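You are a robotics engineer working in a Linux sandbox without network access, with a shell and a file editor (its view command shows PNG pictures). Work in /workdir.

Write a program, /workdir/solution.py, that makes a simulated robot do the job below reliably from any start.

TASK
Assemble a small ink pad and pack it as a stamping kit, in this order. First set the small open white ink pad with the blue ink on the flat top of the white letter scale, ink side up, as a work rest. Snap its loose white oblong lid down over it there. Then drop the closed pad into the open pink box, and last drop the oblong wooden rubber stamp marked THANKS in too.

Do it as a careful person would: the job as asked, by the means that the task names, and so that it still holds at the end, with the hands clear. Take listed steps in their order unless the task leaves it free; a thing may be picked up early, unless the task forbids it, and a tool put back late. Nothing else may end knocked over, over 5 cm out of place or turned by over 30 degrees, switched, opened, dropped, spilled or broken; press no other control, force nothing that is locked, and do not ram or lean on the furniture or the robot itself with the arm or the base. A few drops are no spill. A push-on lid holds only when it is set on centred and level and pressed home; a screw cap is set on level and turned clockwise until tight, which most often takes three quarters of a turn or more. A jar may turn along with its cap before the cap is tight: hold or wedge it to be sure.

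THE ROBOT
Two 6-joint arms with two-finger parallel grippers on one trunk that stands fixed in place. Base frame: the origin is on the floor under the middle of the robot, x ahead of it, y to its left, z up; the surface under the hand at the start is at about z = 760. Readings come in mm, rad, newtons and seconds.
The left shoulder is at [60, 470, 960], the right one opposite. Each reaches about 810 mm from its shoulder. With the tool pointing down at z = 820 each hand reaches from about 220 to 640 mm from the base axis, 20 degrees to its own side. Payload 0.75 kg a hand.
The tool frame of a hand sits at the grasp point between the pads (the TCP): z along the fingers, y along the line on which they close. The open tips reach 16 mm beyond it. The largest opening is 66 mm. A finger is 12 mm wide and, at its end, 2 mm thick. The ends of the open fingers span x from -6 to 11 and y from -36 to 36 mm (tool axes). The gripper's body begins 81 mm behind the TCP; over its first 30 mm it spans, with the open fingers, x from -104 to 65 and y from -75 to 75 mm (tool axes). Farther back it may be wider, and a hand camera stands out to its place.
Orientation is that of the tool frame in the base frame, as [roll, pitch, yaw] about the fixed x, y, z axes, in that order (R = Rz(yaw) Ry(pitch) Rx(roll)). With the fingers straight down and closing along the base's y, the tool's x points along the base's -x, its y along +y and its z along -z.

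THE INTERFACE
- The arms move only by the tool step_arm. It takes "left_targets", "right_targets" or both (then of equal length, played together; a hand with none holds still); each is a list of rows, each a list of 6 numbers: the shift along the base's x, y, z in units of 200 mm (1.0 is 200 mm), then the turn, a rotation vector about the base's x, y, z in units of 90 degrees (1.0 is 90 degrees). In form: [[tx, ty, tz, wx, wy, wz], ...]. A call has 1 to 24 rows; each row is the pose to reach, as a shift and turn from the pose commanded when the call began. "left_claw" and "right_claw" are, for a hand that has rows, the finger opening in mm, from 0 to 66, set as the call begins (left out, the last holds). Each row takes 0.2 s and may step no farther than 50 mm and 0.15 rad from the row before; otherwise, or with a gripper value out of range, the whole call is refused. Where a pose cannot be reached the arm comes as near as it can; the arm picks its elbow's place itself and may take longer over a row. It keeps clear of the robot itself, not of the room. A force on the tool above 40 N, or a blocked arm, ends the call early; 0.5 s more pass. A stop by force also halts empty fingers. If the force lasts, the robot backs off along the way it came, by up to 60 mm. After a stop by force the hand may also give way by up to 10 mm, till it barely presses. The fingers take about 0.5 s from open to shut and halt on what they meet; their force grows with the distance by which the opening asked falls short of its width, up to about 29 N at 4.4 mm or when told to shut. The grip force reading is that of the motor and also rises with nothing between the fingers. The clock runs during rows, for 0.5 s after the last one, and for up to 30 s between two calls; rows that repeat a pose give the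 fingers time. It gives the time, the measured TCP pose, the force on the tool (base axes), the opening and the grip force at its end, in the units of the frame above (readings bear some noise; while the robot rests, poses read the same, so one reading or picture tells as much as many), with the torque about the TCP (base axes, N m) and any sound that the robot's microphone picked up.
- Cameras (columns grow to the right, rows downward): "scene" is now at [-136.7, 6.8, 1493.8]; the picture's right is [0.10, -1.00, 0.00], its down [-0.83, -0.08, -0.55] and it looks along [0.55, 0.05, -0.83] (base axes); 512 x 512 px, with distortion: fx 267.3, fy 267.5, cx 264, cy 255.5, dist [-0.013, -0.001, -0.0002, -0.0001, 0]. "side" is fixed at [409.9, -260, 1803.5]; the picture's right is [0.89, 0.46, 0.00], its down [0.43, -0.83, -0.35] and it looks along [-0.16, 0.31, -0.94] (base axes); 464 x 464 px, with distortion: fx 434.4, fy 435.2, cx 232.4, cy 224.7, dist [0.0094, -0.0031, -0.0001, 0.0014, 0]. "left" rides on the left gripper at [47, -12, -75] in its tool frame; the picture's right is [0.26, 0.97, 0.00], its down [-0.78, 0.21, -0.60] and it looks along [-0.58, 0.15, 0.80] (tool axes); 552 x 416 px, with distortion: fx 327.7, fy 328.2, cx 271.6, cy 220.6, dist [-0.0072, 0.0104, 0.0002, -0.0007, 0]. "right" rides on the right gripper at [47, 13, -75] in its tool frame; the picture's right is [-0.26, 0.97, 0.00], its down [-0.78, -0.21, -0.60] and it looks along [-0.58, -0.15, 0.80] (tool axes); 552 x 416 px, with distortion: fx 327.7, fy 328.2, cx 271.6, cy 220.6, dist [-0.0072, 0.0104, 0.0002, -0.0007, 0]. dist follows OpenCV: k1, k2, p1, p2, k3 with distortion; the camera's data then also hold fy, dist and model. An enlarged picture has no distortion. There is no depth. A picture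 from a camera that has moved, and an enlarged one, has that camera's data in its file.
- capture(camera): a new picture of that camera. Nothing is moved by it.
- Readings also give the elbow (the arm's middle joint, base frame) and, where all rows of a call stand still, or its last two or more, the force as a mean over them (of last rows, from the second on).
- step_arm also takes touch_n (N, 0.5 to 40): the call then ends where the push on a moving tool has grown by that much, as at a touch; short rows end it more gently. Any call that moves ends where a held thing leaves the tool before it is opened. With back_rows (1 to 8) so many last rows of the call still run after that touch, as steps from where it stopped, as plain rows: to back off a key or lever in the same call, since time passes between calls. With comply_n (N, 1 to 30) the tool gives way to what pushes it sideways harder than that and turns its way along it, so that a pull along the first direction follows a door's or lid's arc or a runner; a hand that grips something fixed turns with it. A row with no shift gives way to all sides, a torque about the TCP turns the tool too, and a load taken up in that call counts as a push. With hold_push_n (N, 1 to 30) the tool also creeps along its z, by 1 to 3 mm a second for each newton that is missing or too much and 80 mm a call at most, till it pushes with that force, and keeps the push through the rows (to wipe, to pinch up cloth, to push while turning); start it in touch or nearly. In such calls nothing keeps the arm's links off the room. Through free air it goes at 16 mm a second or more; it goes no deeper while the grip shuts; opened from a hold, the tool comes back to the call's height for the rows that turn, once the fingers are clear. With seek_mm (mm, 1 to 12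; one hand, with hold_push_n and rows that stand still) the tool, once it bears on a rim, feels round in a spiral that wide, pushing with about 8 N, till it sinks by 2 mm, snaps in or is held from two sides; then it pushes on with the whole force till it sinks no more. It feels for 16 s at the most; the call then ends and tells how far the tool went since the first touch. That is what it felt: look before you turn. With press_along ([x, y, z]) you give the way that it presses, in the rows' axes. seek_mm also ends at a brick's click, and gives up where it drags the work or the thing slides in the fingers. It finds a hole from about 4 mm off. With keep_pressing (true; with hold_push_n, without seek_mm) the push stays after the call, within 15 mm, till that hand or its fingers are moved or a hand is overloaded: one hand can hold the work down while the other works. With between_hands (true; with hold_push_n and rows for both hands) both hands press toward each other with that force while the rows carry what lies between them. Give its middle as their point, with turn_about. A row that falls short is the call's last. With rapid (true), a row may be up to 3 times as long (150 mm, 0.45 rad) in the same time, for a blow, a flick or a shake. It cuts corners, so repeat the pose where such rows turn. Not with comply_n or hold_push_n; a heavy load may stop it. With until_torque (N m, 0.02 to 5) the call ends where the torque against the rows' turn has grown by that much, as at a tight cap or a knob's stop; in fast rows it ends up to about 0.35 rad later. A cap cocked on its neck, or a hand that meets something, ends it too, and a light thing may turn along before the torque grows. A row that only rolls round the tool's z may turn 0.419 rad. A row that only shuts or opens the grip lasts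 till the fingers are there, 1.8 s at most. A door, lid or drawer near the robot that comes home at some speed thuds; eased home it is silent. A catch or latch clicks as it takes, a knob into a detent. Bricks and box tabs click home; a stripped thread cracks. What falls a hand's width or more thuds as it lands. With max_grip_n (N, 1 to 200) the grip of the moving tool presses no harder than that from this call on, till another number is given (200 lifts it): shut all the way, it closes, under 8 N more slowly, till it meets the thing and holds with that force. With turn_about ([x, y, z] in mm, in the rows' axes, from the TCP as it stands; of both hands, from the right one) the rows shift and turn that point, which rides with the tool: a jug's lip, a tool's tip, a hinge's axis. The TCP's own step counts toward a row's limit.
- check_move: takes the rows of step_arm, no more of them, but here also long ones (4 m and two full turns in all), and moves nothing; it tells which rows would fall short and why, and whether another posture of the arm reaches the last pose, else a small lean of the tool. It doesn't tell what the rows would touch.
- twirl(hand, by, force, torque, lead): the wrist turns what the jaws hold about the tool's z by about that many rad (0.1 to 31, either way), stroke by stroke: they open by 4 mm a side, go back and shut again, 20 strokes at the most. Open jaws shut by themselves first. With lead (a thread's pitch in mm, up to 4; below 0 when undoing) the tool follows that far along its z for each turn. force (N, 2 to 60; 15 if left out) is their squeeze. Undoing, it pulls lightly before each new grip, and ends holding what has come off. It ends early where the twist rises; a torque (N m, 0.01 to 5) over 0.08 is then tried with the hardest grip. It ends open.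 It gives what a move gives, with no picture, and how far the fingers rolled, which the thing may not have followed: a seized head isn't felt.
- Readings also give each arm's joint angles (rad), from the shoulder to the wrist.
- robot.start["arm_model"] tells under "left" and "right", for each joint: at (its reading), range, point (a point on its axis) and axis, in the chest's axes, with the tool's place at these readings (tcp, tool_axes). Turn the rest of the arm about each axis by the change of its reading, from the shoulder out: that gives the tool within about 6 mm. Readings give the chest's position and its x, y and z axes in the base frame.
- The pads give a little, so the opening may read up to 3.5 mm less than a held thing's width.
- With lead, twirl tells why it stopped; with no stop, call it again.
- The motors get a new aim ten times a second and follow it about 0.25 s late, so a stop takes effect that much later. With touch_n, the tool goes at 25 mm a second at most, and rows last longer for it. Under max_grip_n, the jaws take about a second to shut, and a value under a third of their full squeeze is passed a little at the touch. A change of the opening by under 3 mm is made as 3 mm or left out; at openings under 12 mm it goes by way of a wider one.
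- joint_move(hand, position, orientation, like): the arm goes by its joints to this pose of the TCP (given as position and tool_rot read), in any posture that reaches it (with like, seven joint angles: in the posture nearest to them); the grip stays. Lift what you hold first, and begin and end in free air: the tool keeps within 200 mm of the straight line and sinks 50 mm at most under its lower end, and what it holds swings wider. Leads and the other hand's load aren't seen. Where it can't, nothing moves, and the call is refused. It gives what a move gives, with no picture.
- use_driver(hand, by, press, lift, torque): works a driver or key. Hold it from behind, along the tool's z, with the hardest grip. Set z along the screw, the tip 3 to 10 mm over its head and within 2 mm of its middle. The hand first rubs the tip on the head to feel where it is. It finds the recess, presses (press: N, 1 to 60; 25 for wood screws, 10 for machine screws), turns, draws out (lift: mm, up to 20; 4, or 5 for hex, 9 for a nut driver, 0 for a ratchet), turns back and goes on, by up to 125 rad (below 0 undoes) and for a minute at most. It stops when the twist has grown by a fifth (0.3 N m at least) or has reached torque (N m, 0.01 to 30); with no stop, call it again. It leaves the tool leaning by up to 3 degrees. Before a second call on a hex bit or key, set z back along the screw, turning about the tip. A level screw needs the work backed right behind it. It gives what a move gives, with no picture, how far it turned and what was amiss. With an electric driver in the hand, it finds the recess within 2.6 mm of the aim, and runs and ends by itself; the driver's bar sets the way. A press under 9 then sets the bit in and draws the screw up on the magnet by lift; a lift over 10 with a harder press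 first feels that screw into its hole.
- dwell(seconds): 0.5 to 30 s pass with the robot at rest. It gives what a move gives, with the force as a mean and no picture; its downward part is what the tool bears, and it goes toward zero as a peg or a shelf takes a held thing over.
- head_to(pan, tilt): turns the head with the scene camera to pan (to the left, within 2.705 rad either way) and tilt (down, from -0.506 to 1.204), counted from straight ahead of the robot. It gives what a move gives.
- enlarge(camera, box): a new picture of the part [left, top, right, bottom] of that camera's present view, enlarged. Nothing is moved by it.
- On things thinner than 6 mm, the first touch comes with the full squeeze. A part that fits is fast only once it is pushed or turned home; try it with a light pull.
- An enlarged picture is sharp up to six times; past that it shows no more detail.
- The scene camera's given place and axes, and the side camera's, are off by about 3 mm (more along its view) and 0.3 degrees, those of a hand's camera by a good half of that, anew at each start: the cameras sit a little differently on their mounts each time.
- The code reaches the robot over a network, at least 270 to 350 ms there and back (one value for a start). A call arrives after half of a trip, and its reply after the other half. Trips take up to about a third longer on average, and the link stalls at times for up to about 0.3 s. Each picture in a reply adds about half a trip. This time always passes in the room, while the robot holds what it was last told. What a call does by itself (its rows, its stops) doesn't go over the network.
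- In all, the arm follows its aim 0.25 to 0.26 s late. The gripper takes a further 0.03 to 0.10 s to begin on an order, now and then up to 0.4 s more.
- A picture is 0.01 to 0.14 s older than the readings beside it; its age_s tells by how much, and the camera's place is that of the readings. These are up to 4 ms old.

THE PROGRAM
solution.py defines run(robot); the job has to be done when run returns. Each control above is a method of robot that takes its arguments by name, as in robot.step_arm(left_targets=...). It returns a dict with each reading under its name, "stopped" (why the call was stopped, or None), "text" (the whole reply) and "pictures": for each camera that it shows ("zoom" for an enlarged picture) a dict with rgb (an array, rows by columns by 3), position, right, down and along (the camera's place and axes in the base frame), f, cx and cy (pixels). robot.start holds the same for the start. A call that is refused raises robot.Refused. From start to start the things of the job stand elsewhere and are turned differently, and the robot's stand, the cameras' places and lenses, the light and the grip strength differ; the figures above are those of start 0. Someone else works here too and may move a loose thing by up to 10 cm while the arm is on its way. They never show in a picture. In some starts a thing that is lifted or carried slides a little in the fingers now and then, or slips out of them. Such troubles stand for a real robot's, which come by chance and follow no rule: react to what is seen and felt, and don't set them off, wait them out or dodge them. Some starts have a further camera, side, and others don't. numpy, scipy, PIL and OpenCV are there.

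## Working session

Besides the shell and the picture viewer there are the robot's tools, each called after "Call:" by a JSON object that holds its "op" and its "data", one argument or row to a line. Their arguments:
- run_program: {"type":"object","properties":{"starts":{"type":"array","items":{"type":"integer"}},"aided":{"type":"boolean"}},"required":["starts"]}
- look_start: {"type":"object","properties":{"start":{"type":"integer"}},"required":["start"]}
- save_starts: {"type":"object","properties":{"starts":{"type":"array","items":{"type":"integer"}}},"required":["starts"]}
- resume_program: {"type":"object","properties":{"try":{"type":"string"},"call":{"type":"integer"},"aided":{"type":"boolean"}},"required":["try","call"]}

Start 0 reads:
time: 0.0
left_position: [299.4, 189.3, 1127.2]
left_tool_rot: [3.135, -0.009, 3.14]
left_wrist_force: [0.8, -0.7, 0.2]
left_wrist_torque: [0.0, -0.03, 0.01]
left_gripper_width: 66.1
left_finger_force: 0.0
left_joint angles: [0.864, 0.068, 0.0, 1.262, 0.002, 1.822, 0.862]
left_elbow: [111.7, 409.0, 1255.0]
right_position: [283.2, -63.7, 1101.1]
right_tool_rot: [-3.131, -0.003, 3.142]
right_wrist_force: [0.4, -1.1, -1.2]
right_wrist_torque: [0.02, 0.0, 0.02]
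right_gripper_width: 66.1
right_finger_force: 0.0
right_joint angles: [1.068, 0.438, 0.0, 0.813, 0.0, 1.902, 1.068]
right_elbow: [146.9, -311.0, 1206.0]
chest position: [-0.0, -0.0, 960.1]
chest axes: [[1.0, -0.0002, 0.0], [0.0002, 1.0, 0.0], [0.0, 0.0, 1.0]]
head pan, tilt: [0.096, 0.984]
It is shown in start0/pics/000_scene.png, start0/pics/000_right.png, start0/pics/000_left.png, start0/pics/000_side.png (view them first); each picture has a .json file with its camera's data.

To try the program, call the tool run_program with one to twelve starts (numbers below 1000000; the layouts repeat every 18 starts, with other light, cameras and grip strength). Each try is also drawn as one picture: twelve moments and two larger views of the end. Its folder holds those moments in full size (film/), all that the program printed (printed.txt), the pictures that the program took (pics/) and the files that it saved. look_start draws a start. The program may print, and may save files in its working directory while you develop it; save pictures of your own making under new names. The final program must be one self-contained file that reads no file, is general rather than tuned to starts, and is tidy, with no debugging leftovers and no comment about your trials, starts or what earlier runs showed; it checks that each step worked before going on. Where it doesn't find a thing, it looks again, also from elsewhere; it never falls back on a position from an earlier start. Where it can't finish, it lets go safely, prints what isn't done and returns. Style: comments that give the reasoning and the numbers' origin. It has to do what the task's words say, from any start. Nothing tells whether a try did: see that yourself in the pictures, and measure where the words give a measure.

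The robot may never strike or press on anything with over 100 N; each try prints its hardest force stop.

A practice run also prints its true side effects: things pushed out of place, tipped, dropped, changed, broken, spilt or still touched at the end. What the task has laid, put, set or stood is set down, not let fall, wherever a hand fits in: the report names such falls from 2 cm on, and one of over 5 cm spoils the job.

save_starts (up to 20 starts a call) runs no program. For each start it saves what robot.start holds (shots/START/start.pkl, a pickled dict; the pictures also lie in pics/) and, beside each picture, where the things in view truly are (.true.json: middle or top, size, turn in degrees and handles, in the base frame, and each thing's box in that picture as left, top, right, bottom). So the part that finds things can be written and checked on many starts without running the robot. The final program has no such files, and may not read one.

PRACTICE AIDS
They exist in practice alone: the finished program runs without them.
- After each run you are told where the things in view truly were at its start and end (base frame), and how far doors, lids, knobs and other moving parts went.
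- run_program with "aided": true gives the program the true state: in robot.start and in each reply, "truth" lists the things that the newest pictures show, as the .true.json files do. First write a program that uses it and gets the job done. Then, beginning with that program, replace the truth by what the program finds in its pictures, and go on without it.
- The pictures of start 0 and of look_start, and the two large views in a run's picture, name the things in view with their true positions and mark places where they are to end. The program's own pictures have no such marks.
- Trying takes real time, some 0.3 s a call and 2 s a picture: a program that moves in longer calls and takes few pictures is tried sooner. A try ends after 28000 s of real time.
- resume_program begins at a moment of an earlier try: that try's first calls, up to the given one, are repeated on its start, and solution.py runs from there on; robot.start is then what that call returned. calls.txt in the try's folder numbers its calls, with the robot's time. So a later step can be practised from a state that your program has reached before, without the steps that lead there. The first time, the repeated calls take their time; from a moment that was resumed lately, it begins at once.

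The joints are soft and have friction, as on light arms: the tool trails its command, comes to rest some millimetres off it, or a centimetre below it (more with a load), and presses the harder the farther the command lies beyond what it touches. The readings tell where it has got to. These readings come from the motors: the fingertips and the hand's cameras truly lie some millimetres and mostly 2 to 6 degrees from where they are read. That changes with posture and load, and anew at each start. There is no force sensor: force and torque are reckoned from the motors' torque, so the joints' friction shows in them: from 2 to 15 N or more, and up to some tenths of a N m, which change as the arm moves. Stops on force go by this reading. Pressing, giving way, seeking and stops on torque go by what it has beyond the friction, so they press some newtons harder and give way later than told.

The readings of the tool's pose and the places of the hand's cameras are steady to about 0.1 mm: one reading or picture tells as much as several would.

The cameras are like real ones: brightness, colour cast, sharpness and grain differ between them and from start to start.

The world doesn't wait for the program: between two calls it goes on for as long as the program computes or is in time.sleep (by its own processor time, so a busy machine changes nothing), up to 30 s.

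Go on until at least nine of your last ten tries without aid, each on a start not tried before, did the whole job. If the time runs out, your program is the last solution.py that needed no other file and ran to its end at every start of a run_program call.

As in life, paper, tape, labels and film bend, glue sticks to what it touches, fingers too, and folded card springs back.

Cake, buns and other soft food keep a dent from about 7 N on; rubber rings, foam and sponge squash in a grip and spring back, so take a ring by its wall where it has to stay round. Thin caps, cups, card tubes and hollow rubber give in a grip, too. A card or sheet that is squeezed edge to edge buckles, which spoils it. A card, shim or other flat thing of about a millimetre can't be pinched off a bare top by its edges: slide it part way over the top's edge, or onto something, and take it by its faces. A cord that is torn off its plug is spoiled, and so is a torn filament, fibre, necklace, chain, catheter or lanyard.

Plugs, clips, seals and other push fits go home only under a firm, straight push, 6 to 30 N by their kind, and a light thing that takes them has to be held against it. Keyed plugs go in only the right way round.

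```bash
cd /workdir; ls -laR . | head -50; cat start0/pics/*.json; nproc; free -g; python3 -c "import cv2, scipy, numpy; print(cv2.__version__, scipy.__version__, numpy.__version__)"; pip list 2>/dev/null
```

```text
.:
total 16
drwxr-xr-x  4 agent agent 4096 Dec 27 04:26 .
drwxr-xr-x 22 root  root  4096 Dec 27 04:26 ..
drwxr-xr-x  2 agent agent 4096 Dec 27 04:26 pics
drwxr-xr-x  3 agent agent 4096 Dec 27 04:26 start0

./pics:
total 8
drwxr-xr-x 2 agent agent 4096 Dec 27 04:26 .
drwxr-xr-x 4 agent agent 4096 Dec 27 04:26 ..

./start0:
total 12
drwxr-xr-x 3 agent agent 4096 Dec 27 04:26 .
drwxr-xr-x 4 agent agent 4096 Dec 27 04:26 ..
drwxr-xr-x 2 agent agent 4096 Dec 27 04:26 pics

./start0/pics:
total 1336
drwxr-xr-x 2 agent agent   4096 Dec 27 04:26 .
drwxr-xr-x 3 agent agent   4096 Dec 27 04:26 ..
-rw-r--r-- 1 agent agent    272 Jan  1  1970 000_left.json
-rw-r--r-- 1 agent agent 315235 Jan  1  1970 000_left.png
-rw-r--r-- 1 agent agent    276 Jan  1  1970 000_right.json
-rw-r--r-- 1 agent agent 315167 Jan  1  1970 000_right.png
-rw-r--r-- 1 agent agent    273 Jan  1  1970 000_scene.json
-rw-r--r-- 1 agent agent 337996 Jan  1  1970 000_scene.png
-rw-r--r-- 1 agent agent    274 Jan  1  1970 000_side.json
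-rw-r--r-- 1 agent agent 371381 Jan  1  1970 000_side.png
{"position": [253.3, 175.8, 1202.7], "right": [-0.2546, 0.967, 0.008], "down": [0.7806, 0.2007, 0.5918], "along": [0.5708, 0.1569, -0.806], "f": 327.7, "cx": 271.6, "cy": 220.6, "fy": 328.2, "dist": [-0.0072, 0.0104, 0.0002, -0.0007, 0], "model": "radial", "age_s": 0.117}{"position": [235.6, -49.8, 1176.3], "right": [0.2556, 0.9667, -0.011], "down": [0.7785, -0.1991, 0.5953], "along": [0.5732, -0.1607, -0.8035], "f": 327.7, "cx": 271.6, "cy": 220.6, "fy": 328.2, "dist": [-0.0072, 0.0104, 0.0002, -0.0007, 0], "model": "radial", "age_s": 0.133}{"position": [-136.7, 6.8, 1493.8], "right": [0.0953, -0.9954, 0.0], "down": [-0.8294, -0.0794, -0.553], "along": [0.5504, 0.0527, -0.8332], "f": 267.3, "cx": 264.0, "cy": 255.5, "fy": 267.5, "dist": [-0.013, -0.001, -0.0002, -0.0001, 0], "model": "radial", "age_s": 0.132}{"position": [409.9, -260.0, 1803.5], "right": [0.8871, 0.4616, 0.0], "down": [0.4328, -0.8317, -0.3478], "along": [-0.1606, 0.3086, -0.9376], "f": 434.4, "cx": 232.4, "cy": 224.7, "fy": 435.2, "dist": [0.0094, -0.0031, -0.0001, 0.0014, 0], "model": "radial", "age_s": 0.14}2
               total        used        free      shared  buff/cache   available
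Mem:               3           0           3           0           0           3
Swap:              0           0           0
4.12.0 1.16.1 2.3.5
```

View /workdir/start0/pics/000_scene.png

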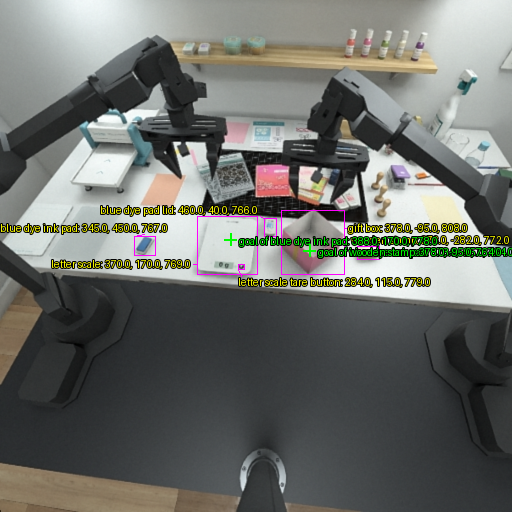

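View /workdir/start0/pics/000_right.png

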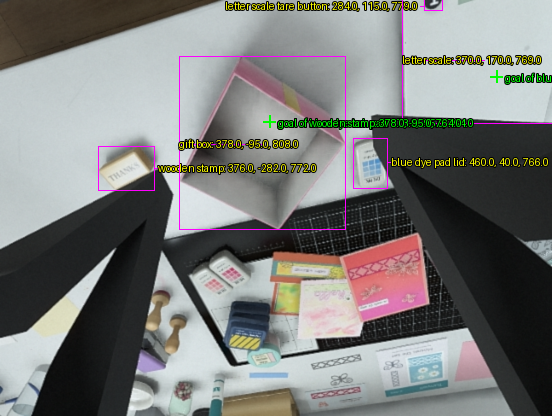

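View /workdir/start0/pics/000_left.png

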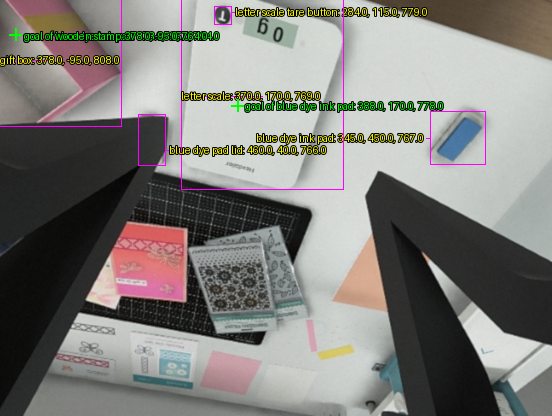

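View /workdir/start0/pics/000_side.png

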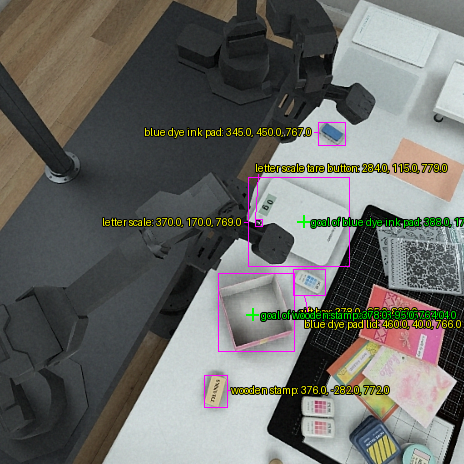

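Call:
{"op": "save_starts", "data": {
  "starts": [0,1,2,3,4,5,6,7,8,9,10,11,12,13,14,15,16,17]
}}

```text
shots/0: start.pkl, pics/000_scene.true.json, pics/000_right.true.json, pics/000_left.true.json, pics/000_side.true.json
shots/1: start.pkl, pics/000_scene.true.json, pics/000_right.true.json, pics/000_left.true.json, pics/000_side.true.json
shots/2: start.pkl, pics/000_scene.true.json, pics/000_right.true.json, pics/000_left.true.json, pics/000_side.true.json
shots/3: start.pkl, pics/000_scene.true.json, pics/000_right.true.json, pics/000_left.true.json, pics/000_side.true.json
shots/4: start.pkl, pics/000_scene.true.json, pics/000_right.true.json, pics/000_left.true.json, pics/000_side.true.json
shots/5: start.pkl, pics/000_scene.true.json, pics/000_right.true.json, pics/000_left.true.json, pics/000_side.true.json
shots/6: start.pkl, pics/000_scene.true.json, pics/000_right.true.json, pics/000_left.true.json, pics/000_side.true.json
shots/7: start.pkl, pics/000_scene.true.json, pics/000_right.true.json, pics/000_left.true.json, pics/000_side.true.json
shots/8: start.pkl, pics/000_scene.true.json, pics/000_right.true.json, pics/000_left.true.json, pics/000_side.true.json
shots/9: start.pkl, pics/000_scene.true.json, pics/000_right.true.json, pics/000_left.true.json, pics/000_side.true.json
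shots/10: start.pkl, pics/000_scene.true.json, pics/000_right.true.json, pics/000_left.true.json, pics/000_side.true.json
shots/11: start.pkl, pics/000_scene.true.json, pics/000_right.true.json, pics/000_left.true.json, pics/000_side.true.json
shots/12: start.pkl, pics/000_scene.true.json, pics/000_right.true.json, pics/000_left.true.json, pics/000_side.true.json
shots/13: start.pkl, pics/000_scene.true.json, pics/000_right.true.json, pics/000_left.true.json, pics/000_side.true.json
shots/14: start.pkl, pics/000_scene.true.json, pics/000_right.true.json, pics/000_left.true.json, pics/000_side.true.json
shots/15: start.pkl, pics/000_scene.true.json, pics/000_right.true.json, pics/000_left.true.json, pics/000_side.true.json
shots/16: start.pkl, pics/000_scene.true.json, pics/000_right.true.json, pics/000_left.true.json, pics/000_side.true.json
shots/17: start.pkl, pics/000_scene.true.json, pics/000_right.true.json, pics/000_left.true.json, pics/000_side.true.json
```

```bash
cd /workdir; ls shots/0/pics; cat shots/0/pics/000_scene.true.json; echo; python3 -c "
import pickle,pprint
s=pickle.load(open('shots/0/start.pkl','rb'))
for k,v in s.items():
    if k=='pictures':
        for c,p in v.items(): print(c,{a:(b if a!='rgb' else b.shape) for a,b in p.items()})
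    else: print(k,':',pprint.pformat(v,width=200))
"
```

```text
000_left.json
000_left.png
000_left.true.json
000_right.json
000_right.png
000_right.true.json
000_scene.json
000_scene.png
000_scene.true.json
000_side.json
000_side.png
000_side.true.json
{"time_s": 0.0, "things": [{"name": "blue dye ink pad", "centre": [345.0, 450.0, 767.0], "size": [39.0, 67.0, 13.0], "yaw": -101.0, "tilt": 0, "foot_top_z": [760.0, 773.0], "box": [134, 236, 155, 255]}, {"name": "letter scale pan", "top": [388.0, 170.0, 778.0], "size": [146.0, 140.0], "yaw": -90.0}, {"name": "gift box", "top": [378.0, -95.0, 764.0], "size": [124.0, 124.0], "yaw": -136.0}, {"name": "wooden stamp", "centre": [376.0, -282.0, 772.0], "size": [62.0, 34.0, 25.0], "yaw": 102.0, "tilt": 0, "foot_top_z": [760.0, 785.0], "box": [357, 246, 379, 259]}, {"name": "gift box", "centre": [378.0, -95.0, 808.0], "size": [131.0, 131.0, 97.0], "yaw": -136.0, "tilt": 0, "foot_top_z": [760.0, 857.0], "box": [281, 210, 344, 274]}, {"name": "letter scale tare button", "centre": [284.0, 115.0, 779.0], "handles": [[284.0, 115.0, 781.0]], "moves": "slides", "axis": [0.0, 0.0, -1.0], "now": -0.0, "shut_open": [0.0, 2.0], "box": [238, 264, 244, 269]}, {"name": "letter scale", "centre": [370.0, 170.0, 769.0], "size": [170.0, 220.0, 18.0], "yaw": -90.0, "tilt": 0, "foot_top_z": [760.0, 778.0], "box": [197, 216, 257, 274]}, {"name": "blue dye pad lid", "centre": [460.0, 40.0, 766.0], "size": [39.0, 68.0, 12.0], "yaw": -90.0, "tilt": 0, "foot_top_z": [760.0, 772.0], "box": [264, 218, 276, 236]}]}
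stopped : None
text : ('time: 0.0\n'
 'left_position: [299.4, 189.3, 1127.2]\n'
 'left_tool_rot: [3.135, -0.009, 3.14]\n'
 'left_wrist_force: [0.8, -0.7, 0.2]\n'
 'left_wrist_torque: [0.0, -0.03, 0.01]\n'
 'left_gripper_width: 66.1\n'
 'left_finger_force: 0.0\n'
 'left_joint angles: [0.864, 0.068, 0.0, 1.262, 0.002, 1.822, 0.862]\n'
 'left_elbow: [111.7, 409.0, 1255.0]\n'
 'right_position: [283.2, -63.7, 1101.1]\n'
 'right_tool_rot: [-3.131, -0.003, 3.142]\n'
 'right_wrist_force: [0.4, -1.1, -1.2]\n'
 'right_wrist_torque: [0.02, 0.0, 0.02]\n'
 'right_gripper_width: 66.1\n'
 'right_finger_force: 0.0\n'
 'right_joint angles: [1.068, 0.438, 0.0, 0.813, 0.0, 1.902, 1.068]\n'
 'right_elbow: [146.9, -311.0, 1206.0]\n'
 'chest position: [-0.0, -0.0, 960.1]\n'
 'chest axes: [[1.0, -0.0002, 0.0], [0.0002, 1.0, 0.0], [0.0, 0.0, 1.0]]\n'
 'head pan, tilt: [0.096, 0.984]')
time : 0.0
left_position : [299.4, 189.3, 1127.2]
left_tool_rot : [3.135, -0.009, 3.14]
left_wrist_force : [0.8, -0.7, 0.2]
left_wrist_torque : [0.0, -0.03, 0.01]
left_gripper_width : 66.1
left_finger_force : 0.0
left_joint angles : [0.864, 0.068, 0.0, 1.262, 0.002, 1.822, 0.862]
left_elbow : [111.7, 409.0, 1255.0]
right_position : [283.2, -63.7, 1101.1]
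right_tool_rot : [-3.131, -0.003, 3.142]
right_wrist_force : [0.4, -1.1, -1.2]
right_wrist_torque : [0.02, 0.0, 0.02]
right_gripper_width : 66.1
right_finger_force : 0.0
right_joint angles : [1.068, 0.438, 0.0, 0.813, 0.0, 1.902, 1.068]
right_elbow : [146.9, -311.0, 1206.0]
chest position : [-0.0, -0.0, 960.1]
chest axes : [[1.0, -0.0002, 0.0], [0.0002, 1.0, 0.0], [0.0, 0.0, 1.0]]
head pan, tilt : [0.096, 0.984]
scene {'position': array([-136.7,    6.8, 1493.8]), 'right': array([ 0.0953, -0.9954,  0.    ]), 'down': array([-0.8294, -0.0794, -0.553 ]), 'along': array([ 0.5504,  0.0527, -0.8332]), 'f': 267.3, 'cx': 264.0, 'cy': 255.5, 'fy': 267.5, 'dist': array([-0.013 , -0.001 , -0.0002, -0.0001,  0.    ]), 'model': 'radial', 'age_s': 0.132, 'rgb': (512, 512, 3)}
right {'position': array([ 235.6,  -49.8, 1176.3]), 'right': array([ 0.2556,  0.9667, -0.011 ]), 'down': array([ 0.7785, -0.1991,  0.5953]), 'along': array([ 0.5732, -0.1607, -0.8035]), 'f': 327.7, 'cx': 271.6, 'cy': 220.6, 'fy': 328.2, 'dist': array([-0.0072,  0.0104,  0.0002, -0.0007,  0.    ]), 'model': 'radial', 'age_s': 0.133, 'rgb': (416, 552, 3)}
left {'position': array([ 253.3,  175.8, 1202.7]), 'right': array([-0.2546,  0.967 ,  0.008 ]), 'down': array([0.7806, 0.2007, 0.5918]), 'along': array([ 0.5708,  0.1569, -0.806 ]), 'f': 327.7, 'cx': 271.6, 'cy': 220.6, 'fy': 328.2, 'dist': array([-0.0072,  0.0104,  0.0002, -0.0007,  0.    ]), 'model': 'radial', 'age_s': 0.117, 'rgb': (416, 552, 3)}
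side {'position': array([ 409.9, -260. , 1803.5]), 'right': array([0.8871, 0.4616, 0.    ]), 'down': array([ 0.4328, -0.8317, -0.3478]), 'along': array([-0.1606,  0.3086, -0.9376]), 'f': 434.4, 'cx': 232.4, 'cy': 224.7, 'fy': 435.2, 'dist': array([ 0.0094, -0.0031, -0.0001,  0.0014,  0.    ]), 'model': 'radial', 'age_s': 0.14, 'rgb': (464, 464, 3)}
arm_model : {'left': {'at': [0.86411, 0.06842, 0.0, 1.26135, 0.00227, 1.82282, 0.86219],
          'axis': [[0.0, 0.0, -1.0], [0.7606, 0.6493, 0.0], [0.0, 0.0, 0.0], [0.7606, 0.6493, 0.0], [-0.6305, 0.7386, -0.2388], [0.7609, 0.6488, -0.0022], [0.0087, -0.0068, 0.9999]],
          'point': [[60.0, 470.0, -48.1], [60.0, 470.0, 0.0], [60.0, 470.0, 0.0], [111.9, 409.2, 295.2], [238.0, 261.5, 343.0], [301.0, 187.7, 366.9], [300.1, 188.4, 262.1]],
          'range': [[-3.05433, 3.05433], [-1.81514, 1.22173], [0.0, 0.0], [0.03491, 3.10669], [-3.05433, 3.05433], [-1.8326, 2.19911], [-3.05433, 3.05433]],
          'slides': [False, False, False, False, False, False, False],
          'tcp': [299.4, 189.0, 167.2],
          'tool_axes': [[-1.0, 0.0017, 0.0079], [0.0017, 1.0, 0.0068], [-0.0079, 0.0068, -0.9999]]},
 'right': {'at': [1.06901, 0.4379, 0.0, 0.8128, -0.00035, 1.90189, 1.06797],
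           'axis': [[0.0, 0.0, 1.0], [-0.8767, 0.481, 0.0], [0.0, 0.0, 0.0], [-0.8767, 0.481, 0.0], [0.4566, 0.8322, 0.3147], [-0.8767, 0.4811, -0.0003], [-0.0051, -0.0098, -0.9999]],
           'point': [[60.0, -470.0, -48.0], [60.0, -470.0, 0.0], [60.0, -470.0, 0.0], [147.1, -311.2, 246.4], [238.4, -144.8, 309.4], [284.1, -61.5, 340.8], [283.6, -62.6, 236.1]],
           'range': [[-3.05433, 3.05433], [-1.81514, 1.22173], [0.0, 0.0], [0.03491, 3.10669], [-3.05433, 3.05433], [-1.8326, 2.19911], [-3.05433, 3.05433]],
           'slides': [False, False, False, False, False, False, False],
           'tcp': [283.2, -63.5, 141.1],
           'tool_axes': [[-1.0, -0.0002, 0.0043], [-0.0003, 1.0, -0.0098], [-0.0043, -0.0098, -0.9999]]}}
```

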